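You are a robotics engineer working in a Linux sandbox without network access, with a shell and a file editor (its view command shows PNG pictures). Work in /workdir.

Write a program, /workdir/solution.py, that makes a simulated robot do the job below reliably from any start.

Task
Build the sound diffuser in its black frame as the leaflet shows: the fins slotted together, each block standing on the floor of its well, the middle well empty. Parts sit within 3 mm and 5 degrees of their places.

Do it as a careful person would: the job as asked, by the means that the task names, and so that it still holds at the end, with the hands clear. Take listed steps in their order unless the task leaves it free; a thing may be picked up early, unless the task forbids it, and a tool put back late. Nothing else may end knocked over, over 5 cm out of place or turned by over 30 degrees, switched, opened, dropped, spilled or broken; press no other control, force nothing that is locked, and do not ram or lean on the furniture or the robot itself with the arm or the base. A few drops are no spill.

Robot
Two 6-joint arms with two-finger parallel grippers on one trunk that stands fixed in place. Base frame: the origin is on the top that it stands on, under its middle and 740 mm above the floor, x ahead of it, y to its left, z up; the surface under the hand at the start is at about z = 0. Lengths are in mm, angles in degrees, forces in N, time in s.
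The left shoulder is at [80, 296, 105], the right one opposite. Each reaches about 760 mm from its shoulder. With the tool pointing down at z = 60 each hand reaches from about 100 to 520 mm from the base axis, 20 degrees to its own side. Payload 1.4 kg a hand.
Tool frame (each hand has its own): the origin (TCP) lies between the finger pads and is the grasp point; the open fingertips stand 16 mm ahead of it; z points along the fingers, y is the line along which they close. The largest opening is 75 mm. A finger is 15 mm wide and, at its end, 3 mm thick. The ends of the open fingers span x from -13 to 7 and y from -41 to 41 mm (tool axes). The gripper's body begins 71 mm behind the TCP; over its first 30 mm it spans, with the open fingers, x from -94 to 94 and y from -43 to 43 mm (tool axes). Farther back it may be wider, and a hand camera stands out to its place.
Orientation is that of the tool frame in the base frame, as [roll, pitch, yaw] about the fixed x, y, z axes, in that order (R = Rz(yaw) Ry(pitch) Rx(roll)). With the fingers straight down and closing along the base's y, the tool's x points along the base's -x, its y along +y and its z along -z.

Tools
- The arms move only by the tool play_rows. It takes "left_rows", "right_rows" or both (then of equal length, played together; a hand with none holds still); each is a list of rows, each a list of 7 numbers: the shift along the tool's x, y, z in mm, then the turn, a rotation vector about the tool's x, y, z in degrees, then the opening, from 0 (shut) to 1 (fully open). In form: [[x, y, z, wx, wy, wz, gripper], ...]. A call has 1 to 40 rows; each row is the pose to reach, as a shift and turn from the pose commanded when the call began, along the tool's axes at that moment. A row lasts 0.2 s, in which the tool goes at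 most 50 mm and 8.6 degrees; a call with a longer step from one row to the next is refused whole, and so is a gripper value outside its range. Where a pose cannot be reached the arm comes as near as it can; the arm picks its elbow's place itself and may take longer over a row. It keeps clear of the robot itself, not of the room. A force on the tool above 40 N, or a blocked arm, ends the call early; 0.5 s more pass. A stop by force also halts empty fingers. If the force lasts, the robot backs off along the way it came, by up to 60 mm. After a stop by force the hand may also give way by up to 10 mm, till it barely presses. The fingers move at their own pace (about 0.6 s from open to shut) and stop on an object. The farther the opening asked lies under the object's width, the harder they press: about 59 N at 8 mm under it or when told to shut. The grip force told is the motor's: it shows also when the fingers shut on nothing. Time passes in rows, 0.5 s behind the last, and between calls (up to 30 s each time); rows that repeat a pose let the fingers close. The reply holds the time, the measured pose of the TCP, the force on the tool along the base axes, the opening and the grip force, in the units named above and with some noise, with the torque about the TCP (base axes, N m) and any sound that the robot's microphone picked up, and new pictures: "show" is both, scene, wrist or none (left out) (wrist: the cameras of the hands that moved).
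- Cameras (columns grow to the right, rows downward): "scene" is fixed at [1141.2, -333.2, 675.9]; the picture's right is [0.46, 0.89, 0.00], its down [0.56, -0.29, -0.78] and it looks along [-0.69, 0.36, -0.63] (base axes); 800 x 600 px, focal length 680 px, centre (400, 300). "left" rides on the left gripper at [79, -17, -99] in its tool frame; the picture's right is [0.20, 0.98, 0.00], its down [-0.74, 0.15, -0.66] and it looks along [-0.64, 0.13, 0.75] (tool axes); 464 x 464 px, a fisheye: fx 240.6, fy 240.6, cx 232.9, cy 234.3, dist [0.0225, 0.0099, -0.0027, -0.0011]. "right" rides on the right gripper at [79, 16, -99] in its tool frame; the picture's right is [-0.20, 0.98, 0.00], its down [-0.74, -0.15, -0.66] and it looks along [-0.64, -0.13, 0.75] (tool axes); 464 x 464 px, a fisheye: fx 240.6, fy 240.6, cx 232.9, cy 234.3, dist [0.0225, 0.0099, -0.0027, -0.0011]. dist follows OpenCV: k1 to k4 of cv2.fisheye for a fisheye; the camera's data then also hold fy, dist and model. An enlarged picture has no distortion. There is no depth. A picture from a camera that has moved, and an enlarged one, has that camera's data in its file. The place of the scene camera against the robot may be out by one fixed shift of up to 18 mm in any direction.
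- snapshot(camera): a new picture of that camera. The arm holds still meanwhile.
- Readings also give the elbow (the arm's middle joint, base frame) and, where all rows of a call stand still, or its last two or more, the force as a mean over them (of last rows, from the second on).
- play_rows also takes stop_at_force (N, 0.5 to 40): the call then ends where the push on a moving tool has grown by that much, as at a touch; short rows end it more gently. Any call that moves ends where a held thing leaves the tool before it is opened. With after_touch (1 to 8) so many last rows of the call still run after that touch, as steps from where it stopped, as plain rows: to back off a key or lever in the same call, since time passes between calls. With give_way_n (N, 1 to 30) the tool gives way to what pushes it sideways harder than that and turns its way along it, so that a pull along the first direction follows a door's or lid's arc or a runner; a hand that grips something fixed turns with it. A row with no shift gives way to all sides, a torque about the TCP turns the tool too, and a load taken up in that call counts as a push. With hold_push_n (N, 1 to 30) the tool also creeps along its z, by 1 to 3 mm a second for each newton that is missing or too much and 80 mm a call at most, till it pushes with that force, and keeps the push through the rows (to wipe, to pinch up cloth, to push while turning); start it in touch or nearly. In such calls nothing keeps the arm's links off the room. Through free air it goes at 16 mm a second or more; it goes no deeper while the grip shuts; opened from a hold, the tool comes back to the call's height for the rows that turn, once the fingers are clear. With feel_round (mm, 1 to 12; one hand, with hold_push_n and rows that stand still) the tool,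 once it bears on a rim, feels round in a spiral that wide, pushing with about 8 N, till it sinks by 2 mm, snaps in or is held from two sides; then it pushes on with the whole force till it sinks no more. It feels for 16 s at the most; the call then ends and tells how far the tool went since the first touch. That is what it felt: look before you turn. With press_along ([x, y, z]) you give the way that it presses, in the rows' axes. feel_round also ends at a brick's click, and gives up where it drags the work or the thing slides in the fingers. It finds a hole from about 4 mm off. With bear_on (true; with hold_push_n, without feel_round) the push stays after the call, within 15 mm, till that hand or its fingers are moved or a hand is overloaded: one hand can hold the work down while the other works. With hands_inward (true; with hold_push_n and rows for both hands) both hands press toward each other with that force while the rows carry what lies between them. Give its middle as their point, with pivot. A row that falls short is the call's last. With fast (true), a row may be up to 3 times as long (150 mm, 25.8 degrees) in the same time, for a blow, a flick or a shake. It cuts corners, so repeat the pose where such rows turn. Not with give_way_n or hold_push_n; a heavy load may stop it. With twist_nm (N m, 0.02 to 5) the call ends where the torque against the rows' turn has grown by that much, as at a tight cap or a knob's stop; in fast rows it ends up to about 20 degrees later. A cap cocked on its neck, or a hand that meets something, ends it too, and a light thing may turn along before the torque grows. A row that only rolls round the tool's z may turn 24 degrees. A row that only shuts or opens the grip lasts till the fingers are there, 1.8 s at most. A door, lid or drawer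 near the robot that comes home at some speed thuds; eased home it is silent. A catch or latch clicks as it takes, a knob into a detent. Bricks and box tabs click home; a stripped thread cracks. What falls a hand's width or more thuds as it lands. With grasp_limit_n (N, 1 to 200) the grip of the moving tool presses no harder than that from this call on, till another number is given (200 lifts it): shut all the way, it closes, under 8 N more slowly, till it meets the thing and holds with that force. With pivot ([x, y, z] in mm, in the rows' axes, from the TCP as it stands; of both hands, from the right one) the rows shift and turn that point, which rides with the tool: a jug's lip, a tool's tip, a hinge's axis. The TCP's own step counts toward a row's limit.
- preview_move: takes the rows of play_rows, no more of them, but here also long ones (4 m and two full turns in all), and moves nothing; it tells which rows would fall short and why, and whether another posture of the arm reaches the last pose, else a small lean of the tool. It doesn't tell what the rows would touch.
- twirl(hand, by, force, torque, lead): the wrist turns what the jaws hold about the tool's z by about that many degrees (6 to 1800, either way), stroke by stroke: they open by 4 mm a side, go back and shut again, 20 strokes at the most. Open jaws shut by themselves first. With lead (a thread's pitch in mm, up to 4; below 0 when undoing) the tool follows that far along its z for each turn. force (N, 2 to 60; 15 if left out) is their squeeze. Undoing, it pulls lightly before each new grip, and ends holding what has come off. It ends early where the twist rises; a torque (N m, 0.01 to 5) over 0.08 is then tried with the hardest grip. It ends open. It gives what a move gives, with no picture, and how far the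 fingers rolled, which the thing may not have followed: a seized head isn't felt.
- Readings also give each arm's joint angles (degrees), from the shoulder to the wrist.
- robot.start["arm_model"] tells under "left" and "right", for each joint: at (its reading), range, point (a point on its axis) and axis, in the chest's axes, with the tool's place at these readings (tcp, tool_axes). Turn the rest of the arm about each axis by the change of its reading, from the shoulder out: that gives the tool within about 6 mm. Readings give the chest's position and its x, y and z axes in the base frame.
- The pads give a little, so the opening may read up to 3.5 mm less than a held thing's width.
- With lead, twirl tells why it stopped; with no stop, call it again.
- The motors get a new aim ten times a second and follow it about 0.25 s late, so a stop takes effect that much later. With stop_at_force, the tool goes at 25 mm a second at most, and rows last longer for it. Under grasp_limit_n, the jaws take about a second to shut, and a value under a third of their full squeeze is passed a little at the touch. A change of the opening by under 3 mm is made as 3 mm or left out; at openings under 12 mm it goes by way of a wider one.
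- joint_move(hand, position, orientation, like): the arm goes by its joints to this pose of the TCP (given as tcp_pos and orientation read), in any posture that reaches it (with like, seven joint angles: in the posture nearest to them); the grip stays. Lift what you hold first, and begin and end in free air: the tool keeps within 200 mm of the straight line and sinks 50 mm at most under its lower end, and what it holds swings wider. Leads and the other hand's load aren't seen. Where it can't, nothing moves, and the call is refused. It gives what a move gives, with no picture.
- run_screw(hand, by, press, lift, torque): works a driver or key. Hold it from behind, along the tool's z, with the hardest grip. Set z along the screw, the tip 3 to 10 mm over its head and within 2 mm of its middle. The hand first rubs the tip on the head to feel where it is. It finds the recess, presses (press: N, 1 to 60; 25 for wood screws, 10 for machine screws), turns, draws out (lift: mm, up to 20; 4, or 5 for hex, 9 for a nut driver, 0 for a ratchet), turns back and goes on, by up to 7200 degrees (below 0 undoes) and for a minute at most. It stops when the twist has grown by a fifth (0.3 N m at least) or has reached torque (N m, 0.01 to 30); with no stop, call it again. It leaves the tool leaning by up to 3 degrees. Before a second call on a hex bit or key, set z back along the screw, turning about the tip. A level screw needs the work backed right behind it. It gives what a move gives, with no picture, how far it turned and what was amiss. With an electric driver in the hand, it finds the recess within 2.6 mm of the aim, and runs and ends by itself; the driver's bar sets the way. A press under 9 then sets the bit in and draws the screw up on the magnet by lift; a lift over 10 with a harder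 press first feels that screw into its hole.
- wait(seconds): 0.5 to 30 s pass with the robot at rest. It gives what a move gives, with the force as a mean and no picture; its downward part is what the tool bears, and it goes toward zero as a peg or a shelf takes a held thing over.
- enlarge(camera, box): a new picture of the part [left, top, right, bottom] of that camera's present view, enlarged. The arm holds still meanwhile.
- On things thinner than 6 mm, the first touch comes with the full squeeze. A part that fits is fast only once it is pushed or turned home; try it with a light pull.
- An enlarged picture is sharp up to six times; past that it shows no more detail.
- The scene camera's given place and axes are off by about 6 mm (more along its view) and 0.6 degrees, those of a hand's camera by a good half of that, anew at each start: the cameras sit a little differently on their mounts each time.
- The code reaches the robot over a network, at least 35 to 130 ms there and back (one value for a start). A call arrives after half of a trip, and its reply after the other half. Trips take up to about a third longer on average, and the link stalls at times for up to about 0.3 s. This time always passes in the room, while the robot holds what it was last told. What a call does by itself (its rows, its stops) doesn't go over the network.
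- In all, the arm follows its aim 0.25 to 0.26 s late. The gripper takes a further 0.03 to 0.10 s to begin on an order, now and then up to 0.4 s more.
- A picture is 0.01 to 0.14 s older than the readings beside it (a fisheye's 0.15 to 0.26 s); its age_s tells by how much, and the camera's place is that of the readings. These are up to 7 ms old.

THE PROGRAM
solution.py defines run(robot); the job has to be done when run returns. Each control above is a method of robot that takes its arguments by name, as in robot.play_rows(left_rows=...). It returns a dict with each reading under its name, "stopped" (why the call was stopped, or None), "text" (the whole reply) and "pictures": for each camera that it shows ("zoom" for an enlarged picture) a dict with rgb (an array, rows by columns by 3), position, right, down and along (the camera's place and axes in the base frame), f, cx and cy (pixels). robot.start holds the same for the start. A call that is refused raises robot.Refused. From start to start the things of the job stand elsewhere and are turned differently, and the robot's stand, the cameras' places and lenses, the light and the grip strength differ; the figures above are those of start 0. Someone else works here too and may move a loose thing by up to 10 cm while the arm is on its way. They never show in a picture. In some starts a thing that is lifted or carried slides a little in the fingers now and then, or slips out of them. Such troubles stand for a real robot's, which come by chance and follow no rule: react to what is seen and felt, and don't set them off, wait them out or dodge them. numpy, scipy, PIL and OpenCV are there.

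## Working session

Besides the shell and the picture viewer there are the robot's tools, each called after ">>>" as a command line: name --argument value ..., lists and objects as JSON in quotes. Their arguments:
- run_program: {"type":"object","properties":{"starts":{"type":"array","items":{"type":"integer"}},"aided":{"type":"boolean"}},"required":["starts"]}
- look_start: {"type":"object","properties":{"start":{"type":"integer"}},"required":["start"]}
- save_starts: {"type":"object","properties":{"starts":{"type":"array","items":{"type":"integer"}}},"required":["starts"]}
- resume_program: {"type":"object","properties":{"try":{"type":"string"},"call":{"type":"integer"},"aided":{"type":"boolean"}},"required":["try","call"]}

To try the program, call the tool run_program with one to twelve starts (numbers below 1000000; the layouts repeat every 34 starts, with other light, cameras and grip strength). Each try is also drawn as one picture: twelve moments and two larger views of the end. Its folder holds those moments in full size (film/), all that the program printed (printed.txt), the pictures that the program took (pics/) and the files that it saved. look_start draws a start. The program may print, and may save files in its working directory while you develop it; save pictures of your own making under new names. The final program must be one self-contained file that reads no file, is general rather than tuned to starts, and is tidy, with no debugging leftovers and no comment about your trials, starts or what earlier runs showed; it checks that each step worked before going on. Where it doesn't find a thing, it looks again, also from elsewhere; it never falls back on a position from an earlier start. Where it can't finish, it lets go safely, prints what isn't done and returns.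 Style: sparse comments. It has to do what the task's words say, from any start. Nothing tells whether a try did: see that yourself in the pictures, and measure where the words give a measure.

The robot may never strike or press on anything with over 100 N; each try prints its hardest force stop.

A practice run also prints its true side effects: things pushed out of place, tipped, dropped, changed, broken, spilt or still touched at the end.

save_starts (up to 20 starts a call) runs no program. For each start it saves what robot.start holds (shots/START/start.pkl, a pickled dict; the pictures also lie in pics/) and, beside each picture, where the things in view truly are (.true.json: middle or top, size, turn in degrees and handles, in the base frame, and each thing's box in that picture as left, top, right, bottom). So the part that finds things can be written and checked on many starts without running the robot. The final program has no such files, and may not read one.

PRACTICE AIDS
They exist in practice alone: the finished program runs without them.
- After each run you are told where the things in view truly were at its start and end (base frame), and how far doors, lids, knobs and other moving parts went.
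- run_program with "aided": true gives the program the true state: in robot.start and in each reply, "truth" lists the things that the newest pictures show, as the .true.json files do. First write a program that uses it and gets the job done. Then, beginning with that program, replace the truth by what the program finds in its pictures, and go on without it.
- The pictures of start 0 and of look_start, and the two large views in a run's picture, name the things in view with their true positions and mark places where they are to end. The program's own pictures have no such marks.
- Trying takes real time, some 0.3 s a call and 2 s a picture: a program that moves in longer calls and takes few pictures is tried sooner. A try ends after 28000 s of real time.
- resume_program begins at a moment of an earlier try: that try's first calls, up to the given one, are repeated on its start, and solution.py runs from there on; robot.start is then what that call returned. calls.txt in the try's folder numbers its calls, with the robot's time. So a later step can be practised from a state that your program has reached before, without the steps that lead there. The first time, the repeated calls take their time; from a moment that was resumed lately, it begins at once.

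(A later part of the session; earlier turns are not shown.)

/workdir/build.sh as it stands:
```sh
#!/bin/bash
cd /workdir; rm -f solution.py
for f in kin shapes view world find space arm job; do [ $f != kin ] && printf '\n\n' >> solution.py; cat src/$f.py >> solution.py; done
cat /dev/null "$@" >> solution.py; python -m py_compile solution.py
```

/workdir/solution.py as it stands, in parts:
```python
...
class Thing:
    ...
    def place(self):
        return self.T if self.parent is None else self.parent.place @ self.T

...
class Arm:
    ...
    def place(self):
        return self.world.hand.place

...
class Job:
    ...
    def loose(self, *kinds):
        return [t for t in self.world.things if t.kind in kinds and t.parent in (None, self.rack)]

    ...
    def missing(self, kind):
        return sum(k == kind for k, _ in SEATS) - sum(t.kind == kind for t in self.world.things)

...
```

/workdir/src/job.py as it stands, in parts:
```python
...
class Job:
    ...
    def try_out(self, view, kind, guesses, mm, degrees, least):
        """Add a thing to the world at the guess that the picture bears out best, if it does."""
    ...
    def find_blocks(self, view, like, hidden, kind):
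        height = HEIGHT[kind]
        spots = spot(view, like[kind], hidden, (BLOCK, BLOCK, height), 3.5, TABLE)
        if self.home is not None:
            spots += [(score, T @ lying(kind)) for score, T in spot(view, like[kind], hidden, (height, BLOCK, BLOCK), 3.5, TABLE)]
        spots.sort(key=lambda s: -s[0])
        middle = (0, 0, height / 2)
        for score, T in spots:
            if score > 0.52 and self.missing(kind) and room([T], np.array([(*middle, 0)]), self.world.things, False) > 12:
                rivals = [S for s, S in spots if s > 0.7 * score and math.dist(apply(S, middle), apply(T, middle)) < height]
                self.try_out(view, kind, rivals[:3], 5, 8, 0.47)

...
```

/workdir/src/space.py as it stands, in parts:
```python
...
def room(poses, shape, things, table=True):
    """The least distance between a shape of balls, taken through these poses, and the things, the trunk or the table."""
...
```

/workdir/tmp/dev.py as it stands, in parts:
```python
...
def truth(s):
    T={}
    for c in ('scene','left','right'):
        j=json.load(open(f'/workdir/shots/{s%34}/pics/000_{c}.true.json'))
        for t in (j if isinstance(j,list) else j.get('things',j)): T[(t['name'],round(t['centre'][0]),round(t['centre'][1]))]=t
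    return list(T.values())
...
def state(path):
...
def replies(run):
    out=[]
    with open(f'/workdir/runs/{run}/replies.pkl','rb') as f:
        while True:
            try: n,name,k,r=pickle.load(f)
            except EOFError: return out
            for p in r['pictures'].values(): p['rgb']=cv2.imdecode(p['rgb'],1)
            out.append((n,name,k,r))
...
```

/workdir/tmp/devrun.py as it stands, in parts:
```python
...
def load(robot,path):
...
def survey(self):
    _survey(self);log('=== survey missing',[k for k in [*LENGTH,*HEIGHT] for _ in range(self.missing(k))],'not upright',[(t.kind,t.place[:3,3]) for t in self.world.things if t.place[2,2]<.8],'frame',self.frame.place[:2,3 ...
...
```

```bash
cd /workdir && cat src/kin.py src/shapes.py src/find.py src/space.py; cat tmp/devrun.py tmp/exp9.py
```

```text
import functools
import itertools
import math

import cv2
import numpy as np
from scipy.spatial import ConvexHull
from scipy.spatial.transform import Rotation

EX, EY, EZ = np.eye(3)


def rot(axis, degrees):
    return cv2.Rodrigues(np.asarray(axis, float) * math.radians(degrees))[0]


def pose(R=None, p=(0, 0, 0)):
    T = np.eye(4)
    if R is not None:
        T[:3, :3] = R
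    T[:3, 3] = p
    return T


def inv(T):
    return pose(T[:3, :3].T, -T[:3, :3].T @ T[:3, 3])


def apply(T, P):
    return np.asarray(P, float) @ T[:3, :3].T + T[:3, 3]


def rotvec(R):
    return np.degrees(Rotation.from_matrix(R).as_rotvec())


def tool_axes(heading, tilt):
    """Fingers leaning by tilt from straight down toward heading, closing on a level line."""
    return rot(EZ, heading) @ rot(EY, -tilt) @ np.diag([-1.0, 1.0, -1.0])


SHOULDER, CAMERA = np.array([60.0, -300, 105]), (79.0, 16.0, -99.0)
LOW = np.array([-148, -88, 14, -88, 2, -118.0])
HIGH = np.array([173, 118, 170, 88, 178, 118.0])


def joints(T):
    """The right arm's joint angles for a tool pose, and the stretch (mm) left in it."""
    x, z = T[:3, 0], T[:3, 2]
    w = T[:3, 3] - 166.3 * z - 44 * x - SHOULDER
    az = math.atan2(w[1], w[0])
    er = np.array([math.cos(az), math.sin(az), 0])
    et = np.array([-er[1], er[0], 0])
    lean = math.atan2(z @ er, -z[2])
    r = math.hypot(w[0], w[1]) - 20 - 74 * math.sin(lean)
    h = w[2] + 74 * math.cos(lean)
    d = math.hypot(r, h)
    a, b = 264.0, 252.24
    bend = math.acos(np.clip((d * d - a * a - b * b) / (2 * a * b), -1, 1))
    q2 = math.degrees(math.atan2(r, h) - math.atan2(b * math.sin(bend), a + b * math.cos(bend)))
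    q3 = math.degrees(bend) + 13.76
    q4 = 180 - math.degrees(lean) - q2 - q3
    q5 = 90 - math.degrees(math.asin(np.clip(z @ et, -1, 1)))
    x0 = -(math.cos(lean) * er + math.sin(lean) * EZ)
    q6 = math.degrees(math.atan2(np.cross(x0, x) @ z, x0 @ x))
    return np.array([math.degrees(az), q2, q3, q4, q5, q6]), a + b - d


def cramp(T, q):
    """How far the hand and its camera are from meeting the arm's own shoulder."""
    out = rot(EZ, q[0]) @ EX
    upper = math.sin(math.radians(q[1])) * out + math.cos(math.radians(q[1])) * EZ
    camera = apply(T, CAMERA) - SHOULDER - 20 * out
    radius = math.dist(T[:2, 3], SHOULDER[:2])
    return min(np.linalg.norm(camera - max(camera @ upper, 0) * upper) - 67, radius - 120, max(3 * (145 - q[2]), radius - 190))


def chain(q):
    """The right arm at these angles: the tool's pose, and each joint's axis and a point on it."""
    points = np.array([(60, -300, 64), (80, -300, 105), (80, -300, 369), (325, -300, 429), (325, -300, 355), (325, -300, 355.0)])
    axes = np.array([EZ, EY, EY, EY, -EX, -EZ])
    T = np.eye(4)
    for i, turn in enumerate(np.asarray(q) - (0, 0, 90, 90, 90, 0)):
        points[i], axes[i] = apply(T, points[i]), T[:3, :3] @ axes[i]
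        T = pose(None, points[i]) @ pose(rot(axes[i], turn)) @ pose(None, -points[i]) @ T
    return T @ pose(tool_axes(0, 0), (281, -300, 188.7)), axes, points
PITCH, FLOOR, RIM, FIN_HEIGHT, BLOCK = 41.0, 18.0, 36.0, 34.0, 36.0
FRAME_SIZE = (225.0, 143.0)
RACK_SIZE = (100.0, 230.0)
RACK_FLOOR, RACK_TOP = 5.0, 14.0
HEIGHT = {'maple': 50.0, 'bamboo': 68.0, 'padauk': 86.0, 'walnut': 104.0}
LENGTH = {'long': 210.0, 'short': 128.0}
TONE = {'table': (0, 0, 0), 'black': (-0.75, 0.27, -0.01), 'fin': (-0.23, 0.84, 0.07), 'maple': (0.2, 0.53, 0.04),
        'bamboo': (-0.25, 1.37, 0.26), 'padauk': (-0.55, 1.35, -0.23), 'walnut': (-0.78, 0.8, -0.03),
        'paper': (0.45, 0.3, 0.0)}
MATERIALS = list(TONE) + ['hand']


class Solid:
    """A convex body: its corners, its face planes (n.p <= d) and its edges."""

    def __init__(self, corners):
        self.corners = np.array(corners, float)
        eq = np.unique(np.round(ConvexHull(self.corners).equations, 6), axis=0)
        self.n, self.d = eq[:, :3], -eq[:, 3]
        on = (np.abs(self.corners @ self.n.T - self.d) < 1e-3).astype(int)
        i, j = np.nonzero(np.triu(on @ on.T >= 2, 1))
        self.edges = np.stack([self.corners[i], self.corners[j]], 1)


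def box(xs, ys, zs):
    return Solid([(x, y, z) for x in xs for y in ys for z in zs])


def tooth(a, b, foot, end, across, along_x=True, cut=(1.5, 1.5)):
    """A strip from a to b whose free end has chamfered corners."""
    back = math.copysign(1, foot - end)
    outline = {(a, foot), (b, foot), (a, end + back * cut[0]), (a + cut[0], end),
               (b, end + back * cut[1]), (b - cut[1], end)}
    return Solid([(u, v, z) if along_x else (v, u, z) for u, z in outline for v in across])


def spans(half, wells, slot=4.5):
    """The stretches between the slots of a row of wells."""
    cuts = [(i - (wells - 2) / 2) * PITCH for i in range(wells - 1)]
    return list(zip([-half] + [c + slot / 2 for c in cuts], [c - slot / 2 for c in cuts] + [half]))


def frame_solids():
    x, y = FRAME_SIZE[0] / 2, FRAME_SIZE[1] / 2
    solids = [box((-x, x), (-y, y), (0, FLOOR))]
    for s in (-1, 1):
        solids += [box((-x, x), (s * (y - 7), s * y), (FLOOR, RIM)), box((s * (x - 7), s * x), (7 - y, y - 7), (FLOOR, RIM))]
        solids += [tooth(a, b, FLOOR, RIM, (s * (y - 12), s * (y - 7))) for a, b in spans(x - 7, 5)]
        solids += [tooth(a, b, FLOOR, RIM, (s * (x - 12), s * (x - 7)), False) for a, b in spans(y - 12, 3)]
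    return solids


def fin_solids(kind):
    half, mid = LENGTH[kind] / 2, FIN_HEIGHT / 2
    wells, spine, end = (5, 0, FIN_HEIGHT) if kind == 'long' else (3, FIN_HEIGHT, 0)
    return [box((-half, half), (-2, 2), (spine, mid))] + [tooth(a, b, mid, end, (-2, 2)) for a, b in spans(half, wells)]


RACK_SLOTS = [(k - 2.5) * 38.0 for k in range(6)]


def rack_solids():
    x, y = RACK_SIZE[0] / 2, RACK_SIZE[1] / 2
    bars = zip([-y] + [s + 2.5 for s in RACK_SLOTS], [s - 2.5 for s in RACK_SLOTS] + [y])
    return [box((-x, x), (-y, y), (0, RACK_FLOOR))] + [box((-x, x), ys, (RACK_FLOOR, RACK_TOP)) for ys in bars]


def hand_solids(gap, grow=0.0):
    """Fingers and body in the tool frame."""
    solids = [box((-96 - grow, 10 + grow), (-46 - grow, 46 + grow), (-170, -66 + grow))]
    for s in (-1, 1):
        for levels in (((16, -5, 3), (5, -13, 5), (-18, -23, 10)), ((-18, -23, 10), (-42, -48, 18)),
                       ((-42, -48, 18), (-58, -94, 24), (-71, -94, 24))):
            solids.append(Solid([(x, s * y, z + grow * (z > 10)) for z, back, thick in levels
                                 for x in (back - grow, 7 + grow) for y in (gap / 2 - grow, gap / 2 + thick + grow)]))
    return solids


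def tip_solids(gap):
    return [Solid([(x, s * (gap / 2 + y), z) for z, back, thick in ((16, -5, 2.75), (-6, -24, 6.65))
                   for x in (back, 6) for y in (0, thick)]) for s in (-1, 1)]


SHAPES = {'frame': frame_solids(), 'rack': rack_solids(), 'long': fin_solids('long'), 'short': fin_solids('short'),
          'leaflet': [box((-210, 210), (0, 4), (0, 297))], **{kind: [box((-18, 18), (-18, 18), (0, h))] for kind, h in HEIGHT.items()}}
MATERIAL = {'frame': 'black', 'rack': 'fin', 'long': 'fin', 'short': 'fin', 'leaflet': 'paper', **{kind: kind for kind in HEIGHT}}
BOX_EDGES = np.array([s for s in np.ndindex(3, 3, 3) if s.count(1) == 1]) - 1


def covered(view, bodies):
    """Which pixels show one of these bodies."""
    w, h = view.size // 3
    uv = (np.stack(np.meshgrid(np.arange(w), np.arange(h)), -1).reshape(-1, 2) + 0.5) * view.size / (w, h) - 0.5
    hit = cast(view.T[:3, 3], view.rays(uv), bodies)[0][:, 0] >= 0
    mask = np.float32(hit | ~view.shows(uv, 0)).reshape(h, w)
    return cv2.resize(mask, tuple(view.size)) > 0.4


def likeness(view):
    """For each material, how likely each pixel shows it. Tones count from the table's, the bluest thing in sight."""
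    tone = tones(view.rgb)
    lit = tone[tone[..., 0] > 3.8]
    tone = tone - np.median(lit[lit[:, 1] < np.percentile(lit[:, 1], 8) + 0.08], 0)
    odds = {m: np.exp(-0.5 * (((tone - t) / (0.38, 0.07 + 0.07 * t[1], 0.035 + 0.12 * abs(t[2]))) ** 2).sum(2))
            for m, t in TONE.items()}
    total = sum(odds.values()) + 0.01
    return {m: np.float32(odd / total) for m, odd in odds.items()}


def lookup(view, image, P):
    uv = np.rint(view.project(P)).astype(int)
    return image[np.clip(uv[..., 1], 0, image.shape[0] - 1), np.clip(uv[..., 0], 0, image.shape[1] - 1)]


def spot(view, like, hidden, size, band, area, level=0.0):
    """Scores and poses at that level where a box of this size fills an outline of its colour."""
    half = np.array(size) / 2
    like = np.where(hidden, np.float32(0.4), like)
    centres = np.array([(x, y, level + half[2]) for x in np.arange(*area[:2], band) for y in np.arange(*area[2:], band)])
    centres = centres[lookup(view, cv2.blur(like * ~hidden, (5, 5)), centres) > 0.35]
    points = BOX_EDGES[:, None] + (BOX_EDGES == 0)[:, None] * np.array([-0.75, -0.25, 0.25, 0.75])[:, None]
    found = []
    step = 90 / math.ceil(max(half[:2]) * 1.6 / band)
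    for yaw in np.arange(0, 90 if size[0] == size[1] else 180, step):
        R = rot(EZ, yaw)
        eye = (view.T[:3, 3] - centres) @ R
        outline = (eye[:, None] * BOX_EDGES > half).sum(2) == 1
        inner, outer = (lookup(view, like, centres[:, None, None] + (points * h) @ R.T).mean(2)
                        for h in (np.maximum(half - band, 0), half + band))
        score = ((inner - 0.7 * outer) * outline).sum(1) / np.maximum(outline.sum(1), 1)
        found += [(s, *c[:2], yaw) for s, c in zip(score, centres) if s > 0.25]
    best = []
    for f in sorted(found, reverse=True):
        if all(math.dist(f[1:3], b[1:3]) > max(min(half[:2]), 15) for b in best):
            best.append(f)
    return [(score, planar(x, y, yaw, level)) for score, x, y, yaw in best]


def spot_leaflet(view, like):
    """The score and pose of the leaning leaflet, by the white border along its foot and up its sides."""
    lean = pose(rot(EX, -30))
    border = np.array([(x, 0, 0, 0, 0, 1) for x in range(-180, 181, 40)] + [(210 * s, 0, z, -s, 0, 0) for s in (-1, 1) for z in (15, 35, 55)])
    feet = np.array([(x, y, 0) for x in range(400, 850, 6) for y in range(0, 300, 4)])
    best = []
    for yaw in range(-40, 41, 2):
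        inner, outer = (lookup(view, like, feet[:, None] + apply(planar(0, 0, yaw) @ lean, border[:, :3] + d * border[:, 3:])) for d in (5, -6))
        score = (inner - outer).mean(1)
        best.append((score.max(), planar(*feet[score.argmax(), :2], yaw) @ lean))
    return max(best, key=lambda b: b[0])
def frame_bounds():
    x, y = FRAME_SIZE[0] / 2, FRAME_SIZE[1] / 2
    return [((-x, -y, 0), (x, y, FLOOR)), ((-x, -y, 0), (x, 12 - y, RIM)), ((-x, y - 12, 0), (x, y, RIM)),
            ((-x, -y, 0), (12 - x, y, RIM)), ((x - 12, -y, 0), (x, y, RIM))]


def extent(kind):
    corners = np.concatenate([s.corners for s in SHAPES[kind]])
    return corners.min(0), corners.max(0)


BOUNDS = {kind: np.array(frame_bounds() if kind == 'frame' else [extent(kind)]) for kind in SHAPES}
LEFT_ARM = np.eye(4), np.array([(-20, 235, 0), (135, 370, 400)])


@functools.cache
def hand_points(gap):
    """Balls (x, y, z, radius) in the tool frame that outline the fingers, the hand's body and the camera."""
    points = []
    for z in (16, 11, 5, -3, -10, -18, -26, -34, -42, -50, -58, -68):
        back, thick = (np.interp(-z, (-16, -5, 18, 42, 58), v) for v in ((-5, -13, -23, -48, -94), (3, 5, 10, 18, 24)))
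        points += [(x, s * y, z, 0) for x in np.linspace(back, 6, 3 - int(back / 20)) for y in (gap / 2, gap / 2 + thick) for s in (-1, 1)]
    points += [(x, y, z, 8) for x in np.linspace(-88, 2, 6) for y in np.linspace(-38, 38, 5) for z in (-76, -110, -150)
               if z == -76 or x in (-88, 2) or abs(y) == 38]
    points += [(*CAMERA, 18.5), (60, 12, -112, 12), (40, 8, -124, 12), (20, 4, -136, 12), (-44, 0, -175, 45)]
    return np.array(points, float)


@functools.cache
def shell(kind):
    """Points on the box round a thing."""
    low, high = extent(kind)
    grid = np.stack(np.meshgrid(*(np.linspace(a, b, 2 + int((b - a) / 14)) for a, b in zip(low, high))), -1).reshape(-1, 3)
    return grid[(np.isclose(grid, low) | np.isclose(grid, high)).any(1)]


def balls(points):
    return np.pad(points, ((0, 0), (0, 1)))


def swept(poses, shape):
    return np.vstack([np.column_stack([apply(T, shape[:, :3]), shape[:, 3]]) for T in poses] or [shape[:0]])


def room(poses, shape, things, table=True):
    """The least distance between a shape of balls, taken through these poses, and the things, the trunk or the table."""
    cloud = swept(poses, shape)
    P, radius = cloud[:, :3], cloud[:, 3]
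    least = (np.hypot(P[:, 0], P[:, 1]) - np.interp(P[:, 2], (45, 52, 95, 110), (46, 32, 32, 16)) - radius).min(initial=100)
    if table:
        least = (P[:, 2] - radius).min(initial=least)
    for T, (low, high) in [LEFT_ARM] + [(t.place, b) for t in things for b in BOUNDS[t.kind]]:
        over = np.abs(apply(inv(T), P) - (low + high) / 2) - (high - low) / 2
        least = (np.linalg.norm(np.maximum(over, 0), axis=1) + np.minimum(over.max(1), 0) - radius).min(initial=least)
    return least

import pickle,time,traceback,os
np.set_printoptions(precision=2,suppress=True,linewidth=200)
_log=open('log.txt','w',buffering=1)
def log(*a): print(*a,file=_log)
def draw(view,bodies,name,sc=2):
    e=Edges(view,bodies,range(len(bodies)-1),3,4) if len(bodies)>1 else None
    im=(255*(view.rgb[:,:,::-1]/255.)**.75).astype(np.uint8);im=cv2.resize(im,None,fx=sc,fy=sc,interpolation=cv2.INTER_CUBIC)
    if e and len(e.P):
        for u,k in zip(e.uv,e.nearest(np.zeros(len(e.P)),1.2)[1]): cv2.circle(im,tuple(np.int32(((u+.5)*sc-.5)*16)),16,(0,255,0) if k>.25 else (0,0,255),-1,cv2.LINE_AA,4)
    cv2.imwrite(name+'.jpg',im)
_rec=open('replies.pkl','wb')
def record(n,name,k,r):
    r=dict(r);r['pictures']={c:{**p,'rgb':cv2.imencode('.png',np.asarray(p['rgb'],np.uint8))[1]} for c,p in (r.get('pictures') or {}).items() if c!='left'}
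    pickle.dump((n,name,k,r),_rec);_rec.flush()
def where(e): return ' '.join(f'{f.name}:{f.lineno}' for f in traceback.extract_tb(e.__traceback__)[-5:])
class Counter:
    """counts calls, logs them"""
    def __init__(s,robot,n=0): s.robot,s.n,s.start,s.Refused=robot,n,robot.start,robot.Refused;s.last=robot.start;record(n,'start',{},robot.start)
    def __getattr__(s,name):
        def call(**k):
            flush()
            r=getattr(s.robot,name)(**k);s.n+=1;s.last=r;record(s.n,name,k,r)
            if 'show' not in k and 'right_ft_force' in r:
                log(f"#{s.n} t{r.get('t',0):.0f} {name} {len(k.get('right_rows',[]))} {[(a,b) for a,b in k.items() if 'rows' not in a] or ''} F",np.array(r['right_ft_force']),'gap',r['right_finger_gap'],r['right_gripper_force'],r['stopped'] or '',*[l for l in r['text'].split('\n') if 'sound' in l.lower() or 'heard' in l.lower()])
            return r
        return call
_pending=[];_J=[]
def flush():
    while _pending:
        n,v,w=_pending.pop();v.T=w.camera.place
        if DRAW: draw(v,w.bodies(),f'v{n:03d}')
DRAW=True
import collections
_look=Arm.look
def look(self):
    v=_look(self);_pending.append((self.robot.n,v,self.world));log(f'#{self.robot.n} look at',self.place[:3,3]);return v
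Arm.look=look
_fit=World.fit
def fit(self,view,thing,*a,**k):
    f=_fit(self,view,thing,*a,**k)
    log(f'     fit {thing.kind}{"?" if f.doubt else ""} q{f.quality:.2f} n{f.count}',apply(f.D,thing.place[:3,3])-thing.place[:3,3],rotvec(f.D[:3,:3]));return f
World.fit=fit
_line=Arm.line
def line(self,*poses,**k):
    ok=_line(self,*poses,**k);log('     line to',poses[-1][:3,3],'miss',self.place[:3,3]-poses[-1][:3,3],rotvec(self.place[:3,:3]@poses[-1][:3,:3].T));return ok
Arm.line=line
def save(job,name=''):
    flush();r=job.arm.robot;job.arm.robot=None
    state={k:v for k,v in job.__dict__.items()}
    def plain(o,seen):
        if isinstance(o,tuple): return tuple(plain(v,seen) for v in o)
        if isinstance(o,(Thing,World,Arm,View)):
            if id(o) not in seen: seen[id(o)]=d={'__c':type(o).__name__};d.update({k:plain(v,seen) for k,v in o.__dict__.items()})
            return seen[id(o)]
        if isinstance(o,list): return [plain(v,seen) for v in o]
        if isinstance(o,dict): return {k:plain(v,seen) for k,v in o.items()}
        return o
    pickle.dump(plain(state,{}),open(f'state{r.n:03d}.pkl','wb'));job.arm.robot=r;log(f'=== saved {r.n} {name}')
def load(robot,path):
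    def build(o,seen):
        if isinstance(o,dict) and '__c' in o:
            if id(o) not in seen:
                seen[id(o)]=x=object.__new__(globals()[o['__c']]);x.__dict__.update({k:build(v,seen) for k,v in o.items() if k!='__c'})
            return seen[id(o)]
        if isinstance(o,(list,tuple)): return type(o)([build(v,seen) for v in o])
        if isinstance(o,dict): return {k:build(v,seen) for k,v in o.items()}
        return o
    job=object.__new__(Job);job.__dict__.update(build(pickle.load(open('/workdir/runs/'+path,'rb')),{}))
    job.arm.robot=Counter(robot,int(path[-7:-4]));return job
def run(robot):
    t=time.time()
    try: main(robot)
    except Exception as e: log('!!! END',repr(e),where(e));print('END',repr(e),where(e))
    flush();log('real',time.time()-t,'cpu',time.process_time())
_watch=Job.watch
def rel(job,fin):
    if not job.empty_seats(): return
    D=inv(job.frame.place@job.empty_seats()[0][1])@fin.place
    if fin.kind in LENGTH:
        h=LENGTH[fin.kind]/2;log('   REL near',apply(D,(-h,0,0))+(h,0,0),'far',apply(D,(h,0,0))-(h,0,0),'roll',rotvec(D[:3,:3])[0].round(2))
    else:
        log('   REL',D[:3,3],min((rotvec((D@q)[:3,:3]) for q in QUARTERS),key=np.linalg.norm))
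def watch(self,thing):
    r=_watch(self,thing);rel(self,thing);return r
Job.watch=watch
def traced(name,keep=False):
    f=getattr(Job,name)
    def g(self,*a,**k):
        log(f'=== {name}',*[x if isinstance(x,str) else (x.kind,x.place[:3,3]) if isinstance(x,Thing) else x[:3,3] for x in a if isinstance(x,(str,Thing)) or getattr(x,'shape',0)==(4,4)])
        r=f(self,*a,**k)
        if keep: save(self,keep)
        return r
    setattr(Job,name,g)
for _n in ('fill_well','fill_grooves','set_aside','move_frame','put_down','put_block','stand_fin','grip_middle'): traced(_n)
traced('release','in')
_survey=Job.survey
def survey(self):
    _survey(self);log('=== survey missing',[k for k in [*LENGTH,*HEIGHT] for _ in range(self.missing(k))],'not upright',[(t.kind,t.place[:3,3]) for t in self.world.things if t.place[2,2]<.8],'frame',self.frame.place[:2,3]);save(self,'survey')
Job.survey=survey
_settle=Arm.settle
def settle_(self,T,*a):
    _settle(self,T,*a);log('     settled miss',self.place[:3,3]-T[:3,3],rotvec(self.place[:3,:3]@T[:3,:3].T))
Arm.settle=settle_
def proceed(job,step):
    seen=collections.Counter()
    for attempt in range(12):
        try:
            step();step=job.recover;job.work();job.arm.look();log('=== DONE');print('DONE');return
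        except Trouble as trouble:
            step=job.recover
            log('!!! TROUBLE',trouble,where(trouble));print('trouble at',job.arm.robot.n,str(trouble)[:70]);save(job,'trouble')
            job.arm.robot.snapshot(camera='scene')
            seen[len(job.empty_seats()),str(trouble)[:12]]+=1
            if max(seen.values())>1: return
def main(robot):
    job=Job(Counter(robot));park_left(job.arm.robot);proceed(job,job.survey)
```

```bash
cd /workdir && cat src/view.py; cat tmp/smoke.py tmp/replay.py tmp/ctx.sh tmp/dev.py; ls runs | tail -20
```

```text
def tones(rgb):
    """Log brightness, warmth and greenness; a colour cast only shifts them."""
    r, g, b = np.moveaxis(np.log(np.asarray(rgb, np.float32) + 8), -1, 0)
    return np.stack([(r + g + b) / 3, r - b, g - (r + b) / 2], -1)


TONES = np.array(list(TONE.values()) + [TONE['black']])


class View:
    """A picture with its lens and its camera pose T."""

    def __init__(self, pic):
        self.rgb = cv2.GaussianBlur(np.asarray(pic['rgb'], np.float32), (0, 0), 0.7)
        u, _, vt = np.linalg.svd(np.stack([pic['right'], pic['down'], pic['along']], 1))
        self.T = pose(u @ vt, pic['position'])
        self.f, self.centre = float(pic['f']), np.array([pic['cx'], pic['cy']]) - 0.5
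        self.dist = pic.get('dist')
        self.size = np.array(self.rgb.shape[1::-1])

    def bent(self, angle):
        return angle * (1 + sum(k * angle ** (2 * i + 2) for i, k in enumerate(self.dist)))

    def project(self, P):
        C = apply(inv(self.T), P)
        if self.dist is None:
            return self.centre + self.f * C[..., :2] / np.maximum(C[..., 2:], 1e-3)
        r = np.hypot(C[..., 0], C[..., 1]) + 1e-9
        angle = np.minimum(np.arctan2(r, C[..., 2]), 1.5)
        return self.centre + self.f * C[..., :2] * (self.bent(angle) / r)[..., None]

    def rays(self, uv):
        xy = (np.asarray(uv, float) - self.centre) / self.f
        r = np.linalg.norm(xy, axis=-1, keepdims=True) + 1e-9
        angle = np.arctan(r)
        if self.dist is not None:
            angle = r
            for _ in range(5):
                angle = angle * r / self.bent(angle)
        return np.concatenate([xy / r * np.sin(angle), np.cos(angle)], -1) @ self.T[:3, :3].T

    def shows(self, uv, border=3):
        ok = ((uv > border) & (uv < self.size - 1 - border)).all(-1)
        if self.dist is not None:
            ok &= np.linalg.norm(uv - self.centre, axis=-1) < 1.1 * self.f - border
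        return ok

    def sample(self, uv):
        return cv2.remap(self.rgb, np.float32(uv[..., 0]), np.float32(uv[..., 1]), cv2.INTER_LINEAR,
                         borderMode=cv2.BORDER_REPLICATE)


def cast(origin, dirs, bodies):
    """For each ray: the index of the body and solid that it meets first, the distance and the face's plane."""
    best = np.full(len(dirs), 1e5)
    hit = np.full((len(dirs), 2), -1)
    plane = np.tile([0.0, 0, 1, 0], (len(dirs), 1))
    for b, (T, solids, _) in enumerate(bodies):
        o, local = apply(inv(T), origin), dirs @ T[:3, :3]
        for s, solid in enumerate(solids):
            to = solid.corners - o
            to /= np.linalg.norm(to, axis=1, keepdims=True)
            mid = to.mean(0)
            idx = np.nonzero(local @ mid >= (to @ mid).min() - 1e-9 if (to @ mid).min() > 0 else best > 0)[0]
            if not len(idx):
                continue
            slope = local[idx] @ solid.n.T + 1e-12
            t = (solid.d - solid.n @ o) / slope
            enter = np.where(slope < 0, t, -1e9)
            face, near = enter.argmax(1), enter.max(1)
            ok = (near < np.where(slope > 0, t, 1e9).min(1)) & (near > 0) & (near < best[idx])
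            idx, face = idx[ok], face[ok]
            best[idx], hit[idx] = near[ok], (b, s)
            n = solid.n[face] @ T[:3, :3].T
            plane[idx] = np.column_stack([n, solid.d[face] + n @ T[:3, 3]])
    return hit, best, plane


class Edges:
    """Points on the visible edges of some bodies, and how much the picture looks like an edge beside each."""

    def __init__(self, view, bodies, wanted, reach, spacing=4.0):
        P, along, owner = [], [], []
        for b in wanted:
            T, solids, _ = bodies[b]
            E = apply(T, np.concatenate([s.edges for s in solids]))
            which = np.concatenate([[i] * len(s.edges) for i, s in enumerate(solids)])
            d = E[:, 1] - E[:, 0]
            px = np.linalg.norm(np.diff(view.project(E), axis=1)[:, 0], axis=1)
            count = np.minimum(px / spacing, np.linalg.norm(d, axis=1) / 1.5).astype(int)
            k = np.repeat(np.arange(len(E)), count)
            at = (np.arange(len(k)) - np.repeat(np.cumsum(count) - count, count) + 0.5) / count[k]
            P.append(E[k, 0] + d[k] * at[:, None])
            along.append(d[k] / np.linalg.norm(d[k], axis=1, keepdims=True))
            owner.append(np.column_stack([np.full(len(k), b), which[k]]))
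        P, along, owner = map(np.concatenate, (P, along, owner))
        uv = view.project(P)
        keep = view.shows(uv, 5)
        P, along, owner, uv = P[keep], along[keep], owner[keep], uv[keep]
        t = view.project(P + 0.1 * along) - uv
        t /= np.linalg.norm(t, axis=1, keepdims=True) + 1e-12
        n = np.column_stack([-t[:, 1], t[:, 0]])
        material = np.array([MATERIALS.index(m) for _, _, m in bodies] + [0])
        (h0, _, f0), (h1, _, f1) = (cast(view.T[:3, 3], view.rays(uv + s * n), bodies) for s in (-1.6, 1.6))
        m0, m1 = material[h0[:, 0]], material[h1[:, 0]]
        own = [(h == owner).all(1) & (np.abs((f[:, :3] * P).sum(1) - f[:, 3]) < 0.01) for h, f in ((h0, f0), (h1, f1))]
        alike = (m0 == m1) & ((f0[:, :3] * f1[:, :3]).sum(1) > 0.9)
        keep = (own[0] | own[1]) & ~alike & (np.maximum(m0, m1) < MATERIALS.index('hand'))
        self.P, self.body, self.uv, self.n = P[keep], owner[keep, 0], uv[keep], n[keep]
        self.outline = (m0 != m1)[keep]
        self.reach = reach
        self.slope = np.stack([((view.project(self.P + 0.05 * e) - self.uv) * self.n).sum(1) / 0.05 for e in np.eye(3)], 1)
        self.score = self.offset = np.zeros((0, 2 * reach + 1))
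        if keep.any():
            self.measure(view, t[keep], (TONES[m1] - TONES[m0])[keep])

    def measure(self, view, t, step):
        s = np.arange(-self.reach - 3, self.reach + 4)
        line = self.uv[:, None] + s[:, None] * self.n[:, None]
        rgb = np.mean([view.sample(line + k * t[:, None]) for k in (-2, -1, 0, 1, 2)], 0)
        rise = np.linalg.norm(rgb[:, 2:] - rgb[:, :-2], axis=2)
        a, b, c = rise[:, 1:-3], rise[:, 2:-2], rise[:, 3:-1]
        peak = (b > a) & (b >= c) & view.shows(line[:, 3:-3])
        self.offset = s[3:-3] + np.where(peak, 0.5 * (a - c) / np.minimum(a - 2 * b + c, -1e-6), 0)
        tone = tones(rgb)
        change = (tone[:, 5:-1] - tone[:, 1:-5]) * (0.45, 1, 1.5)
        want = step * (0.45, 1, 1.5)
        match = (change * want[:, None]).sum(2) / ((want ** 2).sum(1)[:, None] + 1e-6)
        contrast = b / (rgb[:, 3:-3].mean(2) + 25)
        self.score = peak * np.where(self.outline[:, None], np.clip(match * 1.5, 0, 1) * contrast / (contrast + 0.05),
                                     0.6 * contrast ** 2 / (contrast ** 2 + 0.12 ** 2))

    def nearest(self, expect, width):
        """The best edge near the expected offsets: its offset and its weight."""
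        w = self.score * np.exp(-0.5 * ((self.offset - expect[:, None]) / np.reshape(width, (-1, 1))) ** 2)
        k = w.argmax(1)
        rows = np.arange(len(k))
        return self.offset[rows, k], w[rows, k]

    def shifts(self):
        """Pixels across each edge for a twist (mm, radians about the base origin) of its body."""
        return np.column_stack([self.slope, np.cross(self.P, self.slope)])


def twist(d):
    return pose(Rotation.from_rotvec(d[3:]).as_matrix(), d[:3])


def about(p):
    """Maps a twist about the point p to the same twist about the base origin."""
    A = np.eye(6)
    A[:3, 3:] = np.cross(p, np.eye(3)).T
    return A


def spread(T, mm, degrees):
    """Covariance of a twist about the base origin, from sigmas along the axes of the pose T."""
    A = about(T[:3, 3]) @ np.kron(np.eye(2), T[:3, :3])
    return A @ np.diag(np.r_[np.ones(3) * mm, np.ones(3) * np.radians(degrees)] ** 2 + 1e-12) @ A.T


def search(edges, J, start, root, rng):
    """Best parameters for edges that lie J.z off, by a population that narrows down on the picture's edges."""
    reach = edges.reach
    pick = rng.permutation(len(J))[:350]
    J, score = J[pick], np.pad(edges.score[pick], ((0, 0), (1, 1)))
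    rows = np.arange(len(J))[:, None]
    Z = start + rng.standard_normal((1500, J.shape[1])) @ root.T
    width = max(reach / 8, 1.5)
    while True:
        table = np.zeros_like(score)
        for k in range(-int(2 * width), int(2 * width) + 1):
            table = np.maximum(table, np.roll(score, k, 1) * math.exp(-0.5 * (k / width) ** 2))
        table[:, [0, -1]] = 0
        for _ in range(2):
            at = np.clip(np.rint(J @ Z.T).astype(int) + reach + 1, 0, 2 * reach + 2)
            value = table[rows, at].mean(0) - 0.002 * (Z ** 2).sum(1)
            Z = Z[np.argsort(-value)[:60]]
            step = np.linalg.cholesky(np.linalg.inv(J.T @ J / len(J) / (0.7 * width) ** 2 + 4 * np.linalg.inv(root @ root.T)))
            Z = np.vstack([Z, np.repeat(Z, 14, 0) + rng.standard_normal((840, J.shape[1])) @ step.T])
        if width <= 1.5:
            return Z[:60]
        width = max(width / 1.6, 1.5)


def settle(edges, J, z, base, widths):
    """Weighted least squares on the nearest edges; z is whitened, so its prior is the unit ball."""
    for width in widths:
        offset, w = edges.nearest(J @ (z - base), width)
        w = w * min(1.0, 120 / (w.sum() + 1e-9)) / (0.8 * width) ** 2
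        info = (J.T * w) @ J
        z = np.linalg.solve(info + np.eye(len(z)), (J.T * w) @ (offset + J @ base))
    return z, info, edges.nearest(J @ (z - base), 1.2)[1]


class Fit:
    """The rigid move D of the wanted bodies that lays their edges on those of the picture."""

    def __init__(self, view, bodies, wanted, cov):
        rng = np.random.default_rng(0)
        pivot = np.mean([bodies[b][0][:3, 3] for b in wanted], 0)
        back = np.linalg.inv(about(pivot))
        L = np.linalg.cholesky(back @ cov @ back.T + 1e-10 * np.eye(6))
        z, root = np.zeros(6), 1.4 * np.eye(6)
        self.D, self.quality, self.count = np.eye(4), 0.0, 0
        edges = Edges(view, bodies, wanted, 1)
        for turn in range(4):
            if len(edges.P) < 8:
                return
            J = edges.shifts() @ about(pivot) @ L
            reach = int(np.clip(2.6 * np.percentile(np.linalg.norm(J @ root, axis=1), 75), 4, 70))
            moved = [(self.D @ T if b in wanted else T, s, m) for b, (T, s, m) in enumerate(bodies)]
            edges = Edges(view, moved, wanted, reach)
            if len(edges.P) < 8:
                return
            J, base = edges.shifts() @ about(pivot) @ L, z
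            starts = [z]
            if reach > 5:
                starts += list(base + search(edges, J, np.zeros(6), root, rng)[:48:6])
            tries = [settle(edges, J, s, base, (2.5, 1.8, 1.2, 1.0)) for s in starts]
            z, info, w = max(tries, key=lambda t: t[2].mean() - 0.002 * t[0] @ t[0])
            self.D = pose(None, pivot) @ twist(L @ z) @ pose(None, -pivot)
            moved_px = np.abs(J @ (z - base)).mean()
            root = np.linalg.cholesky(np.linalg.inv(J.T @ J / len(J) / (0.5 + 0.08 * moved_px) ** 2 + np.eye(6)))
            if moved_px < 1.0 and reach < 12:
                break
        self.quality, self.count = float(w.mean()) * (len(w) >= 12), len(w)
        W = np.linalg.inv(about(pivot) @ L)
        self.info, self.pull = W.T @ info @ W, W.T @ z
"""replay the first recorded replies through solution.py to catch name errors"""
import sys,os,pickle,cv2
os.makedirs('/tmp/smoke',exist_ok=True);os.chdir('/tmp/smoke')
R=[]
with open('/workdir/runs/027_start7/replies.pkl','rb') as f:
    while True:
        try: n,name,k,r=pickle.load(f)
        except EOFError: break
        for p in r['pictures'].values(): p['rgb']=cv2.imdecode(p['rgb'],1)
        R.append(r)
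class Robot:
    Refused=type('Refused',(Exception,),{});start=R[0];i=0
    def __getattr__(s,name):
        def call(**k):
            s.i+=1
            if s.i>=len(R): print('smoke ok');sys.exit()
            return R[s.i]
        return call
g={};exec(compile(open('/workdir/solution.py').read(),'solution.py','exec'),g);g['run'](Robot())
"""replay.py RUN n1 n2 ... : replays a run with its own code and writes RUN/atNNN.pkl = state right after the reply of call n was taken"""
import sys,os,pickle,cv2
run=sys.argv[1];want=set(map(int,sys.argv[2:]))
os.makedirs('/tmp/smoke',exist_ok=True);os.chdir('/tmp/smoke')
R=[]
with open(f'/workdir/runs/{run}/replies.pkl','rb') as f:
    while True:
        try: n,name,k,r=pickle.load(f)
        except EOFError: break
        for p in r['pictures'].values(): p['rgb']=cv2.imdecode(p['rgb'],1)
        R.append(r)
class Robot:
    Refused=type('Refused',(Exception,),{});start=R[0];i=0
    def __getattr__(s,name):
        def call(**k): s.i+=1;return R[s.i]
        return call
g={};exec(compile(open(f'/workdir/runs/{run}/solution.py').read(),'solution.py','exec'),g);g['DRAW']=False
rb=Robot();take=g['Arm'].take;init=g['Job'].__init__;J=[]
def init_(s,r): J.append(s);init(s,r)
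def take_(s,reply):
    take(s,reply)
    if rb.i in want:
        g['save'](J[0]);os.system(f'mv state{rb.i:03d}.pkl /workdir/runs/{run}/at{rb.i:03d}.pkl');want.discard(rb.i)
        if not want: os._exit(0)
g['Job'].__init__=init_;g['Arm'].take=take_;g['run'](rb)
#!/bin/bash
# ctx.sh run [n]: n log lines before each trouble
grep -v "^ *File\|^    [a-z~^]\|^  *[~^]\|^$\|^Trace\|^During" /workdir/runs/$1/log.txt | grep -B${2:-8} "!!!" | cut -c1-170 | sed 's/  */ /g'
import json,pickle,os,sys,glob
for _f in ('kin','shapes','view','world','find','space','arm','job'): exec(compile(open(f'/workdir/src/{_f}.py').read(),_f+'.py','exec'))
np.set_printoptions(precision=2,suppress=True,linewidth=200)
def loadpic(f):
    j=json.load(open(f+'.json'));j['rgb']=cv2.imread(f+'.png')[:,:,::-1];return j
def body(kind,T): return (T,SHAPES[kind],MATERIAL[kind])
def draw(view,e,sc=2,g=0.7,w=None):
    im=(255*(view.rgb[:,:,::-1]/255.)**g).astype(np.uint8);im=cv2.resize(im,None,fx=sc,fy=sc,interpolation=cv2.INTER_CUBIC)
    if w is None: w=e.nearest(np.zeros(len(e.P)),1.2)[1]
    for u,k in zip(e.uv,w): cv2.circle(im,tuple(np.int32(((u+.5)*sc-.5)*16)),16,(0,255,0) if k>.25 else (0,0,255),-1,cv2.LINE_AA,4)
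    return im
def fitcam(view,bodies,wanted,reaches=(30,20,12,6,4,3),extra=None):
    for reach in reaches:
        e=Edges(view,bodies,wanted,reach);c=e.P.mean(0)
        J=np.column_stack([e.slope,np.cross(e.P-c,e.slope)]);d=np.zeros(6)
        for wd in (reach/1.5,reach/2,reach/3,reach/3):
            o,w=e.nearest(J@d,wd)
            d=np.linalg.solve((J.T*w)@J+np.diag([1e-2]*3+[1e2]*3),(J.T*w)@o)
        view.T=inv(pose(None,c)@twist(d)@pose(None,-c))@view.T
    e=Edges(view,bodies,wanted,4);o,w=e.nearest(np.zeros(len(e.P)),1.5)
    return e,np.sqrt((w*o*o).sum()/w.sum()),w.mean()
def rd(r): return pose(Rotation.from_euler('xyz',r['right_orientation'],degrees=True).as_matrix(),r['right_tcp_pos'])
def truth(s):
    T={}
    for c in ('scene','left','right'):
        j=json.load(open(f'/workdir/shots/{s%34}/pics/000_{c}.true.json'))
        for t in (j if isinstance(j,list) else j.get('things',j)): T[(t['name'],round(t['centre'][0]),round(t['centre'][1]))]=t
    return list(T.values())
def overlay(view,bodies,sc=1.5,g=.75):
    return draw(view,Edges(view,bodies,range(len(bodies)-1),3,4),sc,g)
def state(path):
    def build(o,seen):
        if isinstance(o,dict) and '__c' in o:
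            if id(o) not in seen:
                seen[id(o)]=x=object.__new__(globals()[o['__c']]);x.__dict__.update({k:build(v,seen) for k,v in o.items() if k!='__c'})
            return seen[id(o)]
        if isinstance(o,(list,tuple)): return type(o)([build(v,seen) for v in o])
        if isinstance(o,dict): return {k:build(v,seen) for k,v in o.items()}
        return o
    job=object.__new__(Job);job.__dict__.update(build(pickle.load(open('/workdir/runs/'+path,'rb')),{}));return job
def replies(run):
    out=[]
    with open(f'/workdir/runs/{run}/replies.pkl','rb') as f:
        while True:
            try: n,name,k,r=pickle.load(f)
            except EOFError: return out
            for p in r['pictures'].values(): p['rgb']=cv2.imdecode(p['rgb'],1)
            out.append((n,name,k,r))
def scatter(sets,xr,yr,title='',w=380,h=300):
    im=np.full((h,w,3),255,np.uint8)
    X=lambda x:int((x-xr[0])/(xr[1]-xr[0])*w);Y=lambda y:int(h-(y-yr[0])/(yr[1]-yr[0])*h)
    for v in np.arange(math.ceil(yr[0]),yr[1],max(1,round((yr[1]-yr[0])/8))): cv2.line(im,(0,Y(v)),(w,Y(v)),(220,220,220));cv2.putText(im,f'{v:g}',(2,Y(v)),0,.35,(0,0,0))
    for v in np.linspace(*xr,5)[1:-1]: cv2.line(im,(X(v),0),(X(v),h),(220,220,220));cv2.putText(im,f'{v:.3g}',(X(v),h-4),0,.35,(0,0,0))
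    for (x,y),c in zip(sets,[(0,0,255),(0,160,0),(255,0,0),(0,0,0),(0,160,255),(200,0,200)]*5):
        for a,b in zip(x,y): cv2.circle(im,(X(a),Y(b)),2,c,-1)
    cv2.putText(im,title,(30,14),0,.45,(0,0,0));cv2.rectangle(im,(0,0),(w-1,h-1),(0,0,0));return im
027_start13
027_start14
027_start15
027_start16
027_start35
027_start6
027_start69
027_start7
028_start1
028_start3
028_start4
028_start7
029_start1
029_start3
029_start4
029_start7
030_start1
030_start3
030_start4
030_start7
```

```bash
cd /workdir && ./build.sh tmp/devrun.py tmp/exp9.py && cat > tmp/survtest.py <<'E'
"""replay the first survey of recorded runs through solution.py"""
import sys,os,pickle,cv2,time
os.makedirs('/tmp/smoke',exist_ok=True);os.chdir('/tmp/smoke')
g={};exec(compile(open('/workdir/solution.py').read(),'solution.py','exec'),g);g['DRAW']=False
for run in sys.argv[1:]:
    R=[]
    with open(f'/workdir/runs/{run}/replies.pkl','rb') as f:
        while len(R)<14:
            try: n,name,k,r=pickle.load(f)
            except EOFError: break
            for p in r['pictures'].values(): p['rgb']=cv2.imdecode(p['rgb'],1)
            R.append(r)
    class Robot:
        Refused=type('Refused',(Exception,),{});start=R[0];i=0
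        def __getattr__(s,name):
            def call(**k): s.i+=1;return R[s.i]
            return call
    t=time.time();job=g['Job'](g['Counter'](Robot()));g['park_left'](job.arm.robot)
    try: job.survey()
    except g['Trouble'] as e: print(run,'TROUBLE',e);continue
    print(run,'missing',[k for k in [*g['LENGTH'],*g['HEIGHT']] for _ in range(job.missing(k))],'frame',job.frame.place[:2,3],'leaflet',len(job.loose('leaflet')),f'{time.time()-t:.0f}s')
E
ls runs | grep 02[5-7] | tr '\n' ' '; python tmp/survtest.py $(ls runs | grep -E '^(027|030)')
```

```text
025_start1 025_start2 025_start3 025_start4 026_start1 026_start2 026_start3 026_start4 027_start10 027_start12 027_start13 027_start14 027_start15 027_start16 027_start35 027_start6 027_start69 027_start7 027_start10 missing [] frame [511.13 -14.24] leaflet 1 4s
027_start12 missing [] frame [503.19 -14.79] leaflet 1 3s
027_start13 missing [] frame [504.1  -56.78] leaflet 1 3s
027_start14 missing [] frame [479.11 -32.27] leaflet 1 4s
027_start15 missing [] frame [526.57 -78.15] leaflet 1 5s
027_start16 missing [] frame [496.16 -73.49] leaflet 1 3s
027_start35 missing ['walnut'] frame [525.74 -16.56] leaflet 1 4s
027_start6 missing [] frame [ 493.63 -101.74] leaflet 1 4s
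027_start69 missing ['walnut'] frame [526.83 -16.84] leaflet 1 3s
027_start7 missing [] frame [523.09 -24.33] leaflet 1 4s
030_start1 missing ['walnut'] frame [525.72 -16.31] leaflet 1 4s
030_start3 missing [] frame [506.04 -74.23] leaflet 1 4s
030_start4 missing [] frame [490.31 -84.58] leaflet 1 4s
030_start7 missing [] frame [523.03 -24.36] leaflet 1 3s
```

```bash
cd /workdir && python tmp/survtest.py 030_start1 && grep -n "walnut\|look" /tmp/smoke/log.txt | cut -c1-150; grep "missing" runs/030_start1/log.txt | head -2; python - <<'E'
exec(open('tmp/dev.py').read())
for t in truth(1):
    if 'walnut' in t['name']: print(t)
j=state('030_start1/state009.pkl')
for t in j.world.things: print(t.kind,t.place[:3,3])
E
```

```text
030_start1 missing ['walnut'] frame [525.72 -16.31] leaflet 1 4s
7:#5 look at [ 329.55 -190.34  272.36]
43:     fit walnut? q0.63 n18 [-0.71 -7.91 -0.5 ] [-0.16 -0.07 -0.41]
44:     fit walnut? q0.32 n17 [ 7.67  0.46 -0.38] [ 0.02  0.02 -4.27]
45:     fit walnut? q0.48 n12 [ 17.41 -11.94   0.64] [-0.14  0.04 -6.53]
46:     fit walnut? q0.63 n18 [-0.71 -7.91 -0.5 ] [-0.16 -0.07 -0.41]
48:#7 look at [303.5  -39.94 321.34]
62:     fit walnut q0.70 n37 [ 0.16  1.12 -2.56] [ 0.19  0.08 -0.9 ]
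65:     fit walnut? q0.57 n46 [ 0.01  1.6  -2.02] [ 0.02  0.37 -0.74]
66:     fit walnut? q0.59 n46 [ 0.7   1.03 -3.14] [0.04 0.14 5.67]
67:     fit walnut? q0.59 n46 [ 0.7   1.03 -3.14] [0.04 0.14 5.67]
68:     fit walnut? q0.00 n11 [ 2.03 -0.11 -0.06] [-0.03  0.02  2.73]
69:     fit walnut? q0.00 n0 [-0.54  1.55 -1.37] [ 0.2   0.03 -1.53]
70:     fit walnut? q0.66 n46 [-1.85 -0.15 -2.95] [ 0.1   0.07 -0.82]
71:     fit walnut? q0.66 n46 [-1.85 -0.15 -2.95] [ 0.1   0.07 -0.82]
73:#9 look at [519.07 -86.68 248.69]
87:     fit walnut q0.00 n0 [0. 0. 0.] [0. 0. 0.]
89:     fit walnut q0.00 n0 [0. 0. 0.] [0. 0. 0.]
90:     fit walnut q0.00 n0 [0. 0. 0.] [0. 0. 0.]
92:=== survey missing ['walnut'] not upright [] frame [525.72 -16.31]
frame [527.42 -16.78   0.  ]
rack [773.6  -14.03   0.  ]
short [ 775.2  -109.01    5.  ]
short [774.56 -71.02   5.  ]
short [773.92 -33.03   5.  ]
short [773.29   4.97   5.  ]
long [772.65  42.96   5.  ]
long [772.01  80.96   5.  ]
leaflet [604. 116.   0.]
maple [ 338.86 -102.43    0.  ]
maple [ 259.18 -181.45    0.  ]
maple [ 324.13 -174.77    0.  ]
maple [ 186.03 -187.82    0.  ]
bamboo [286.31 -43.58   0.  ]
bamboo [ 136.35 -123.53    0.  ]
padauk [293.67  20.66   0.  ]
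padauk [351.74  22.23   0.  ]
padauk [182.15  20.01   0.  ]
walnut [348.36 140.34   0.  ]
bamboo [282.9   89.44   0.  ]
walnut [121.71 107.25   0.  ]
walnut [277.15 169.98   0.  ]
walnut [202.75 109.2    0.  ]
```

```bash
cd /workdir && python - <<'E'
s=open('src/job.py').read()
old=s[s.index("        middle = (0, 0, height / 2)\n"):s.index("    def survey(self):")]
new='''        middle = np.array([(0, 0, height / 2, 0)])
        while self.missing(kind):
            guesses = [T for score, T in spots if score > 0.52 and room([T], middle, self.world.things, False) > 12]
            if not (guesses and self.try_out(view, kind, guesses[:5], 5, 8, 0.47)):
                break

'''
s=s.replace(old,new)
open('src/job.py','w').write(s)
E
./build.sh tmp/devrun.py tmp/exp9.py && python tmp/survtest.py $(ls runs | grep -E '^(02[3-7]|030)' | while read r; do [ -f runs/$r/replies.pkl ] && echo $r; done) && python tmp/smoke.py
```

```text
023_start1 missing [] frame [525.92 -15.75] leaflet 1 4s
023_start2 missing [] frame [501.65 -53.33] leaflet 1 4s
023_start3 missing [] frame [506.   -74.25] leaflet 1 4s
023_start4 missing [] frame [490.35 -84.47] leaflet 1 4sTraceback (most recent call last):
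  File "/workdir/tmp/survtest.py", line 19, in <module>
    try: job.survey()
         ~~~~~~~~~~^^
  File "solution.py", line 1591, in survey
    _survey(self);log('=== survey missing',[k for k in [*LENGTH,*HEIGHT] for _ in range(self.missing(k))],'not upright',[(t.kind,t.place[:3,3]) for t in self.world.things if t.place[2,2]<.8],'frame',self.frame.place[:2,3]);save(self,'survey')
    ~~~~~~~^^^^^^
  File "solution.py", line 1101, in survey
    arm.travel(goal)
    ~~~~~~~~~~^^^^^^
  File "solution.py", line 940, in travel
    return self.run([self.posture(T) for T in up[1:]] + over + [self.posture(T) for T in down[1:]])
           ~~~~~~~~^^^^^^^^^^^^^^^^^^^^^^^^^^^^^^^^^^^^^^^^^^^^^^^^^^^^^^^^^^^^^^^^^^^^^^^^^^^^^^^^
  File "solution.py", line 899, in run
    self.play(aims, **how)
    ~~~~~~~~~^^^^^^^^^^^^^
  File "solution.py", line 881, in play
    reply = self.call('play_rows', right_rows=rows, **how)
  File "solution.py", line 859, in call
    self.reply = getattr(self.robot, control)(**arguments)
                 ~~~~~~~~~~~~~~~~~~~~~~~~~~~~^^^^^^^^^^^^^
  File "solution.py", line 1515, in call
    r=getattr(s.robot,name)(**k);s.n+=1;s.last=r;record(s.n,name,k,r)
  File "/workdir/tmp/survtest.py", line 16, in call
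    def call(**k): s.i+=1;return R[s.i]
                                 ~^^^^^
IndexError: list index out of range
```

```bash
cd /workdir && python tmp/survtest.py $(ls runs | grep -E '^(027|030)') && python tmp/smoke.py
```

```text
027_start10 missing [] frame [511.85 -14.37] leaflet 1 4s
027_start12 missing [] frame [503.38 -14.94] leaflet 1 4s
027_start13 missing [] frame [504.01 -56.13] leaflet 1 4s
027_start14 missing [] frame [479.08 -32.12] leaflet 1 4s
027_start15 missing ['maple'] frame [526.14 -78.  ] leaflet 1 4s
027_start16 missing [] frame [496.12 -73.48] leaflet 1 4s
027_start35 missing [] frame [525.87 -16.57] leaflet 1 4s
027_start6 missing [] frame [ 492.88 -103.15] leaflet 1 4s
027_start69 missing [] frame [526.88 -16.85] leaflet 1 4s
027_start7 missing [] frame [523.21 -24.37] leaflet 1 4s
030_start1 missing [] frame [525.73 -16.4 ] leaflet 1 4s
030_start3 missing [] frame [506.09 -74.21] leaflet 1 4s
030_start4 missing [] frame [490.29 -84.6 ] leaflet 1 4s
030_start7 missing [] frame [523.52 -24.35] leaflet 1 4s
smoke ok
```

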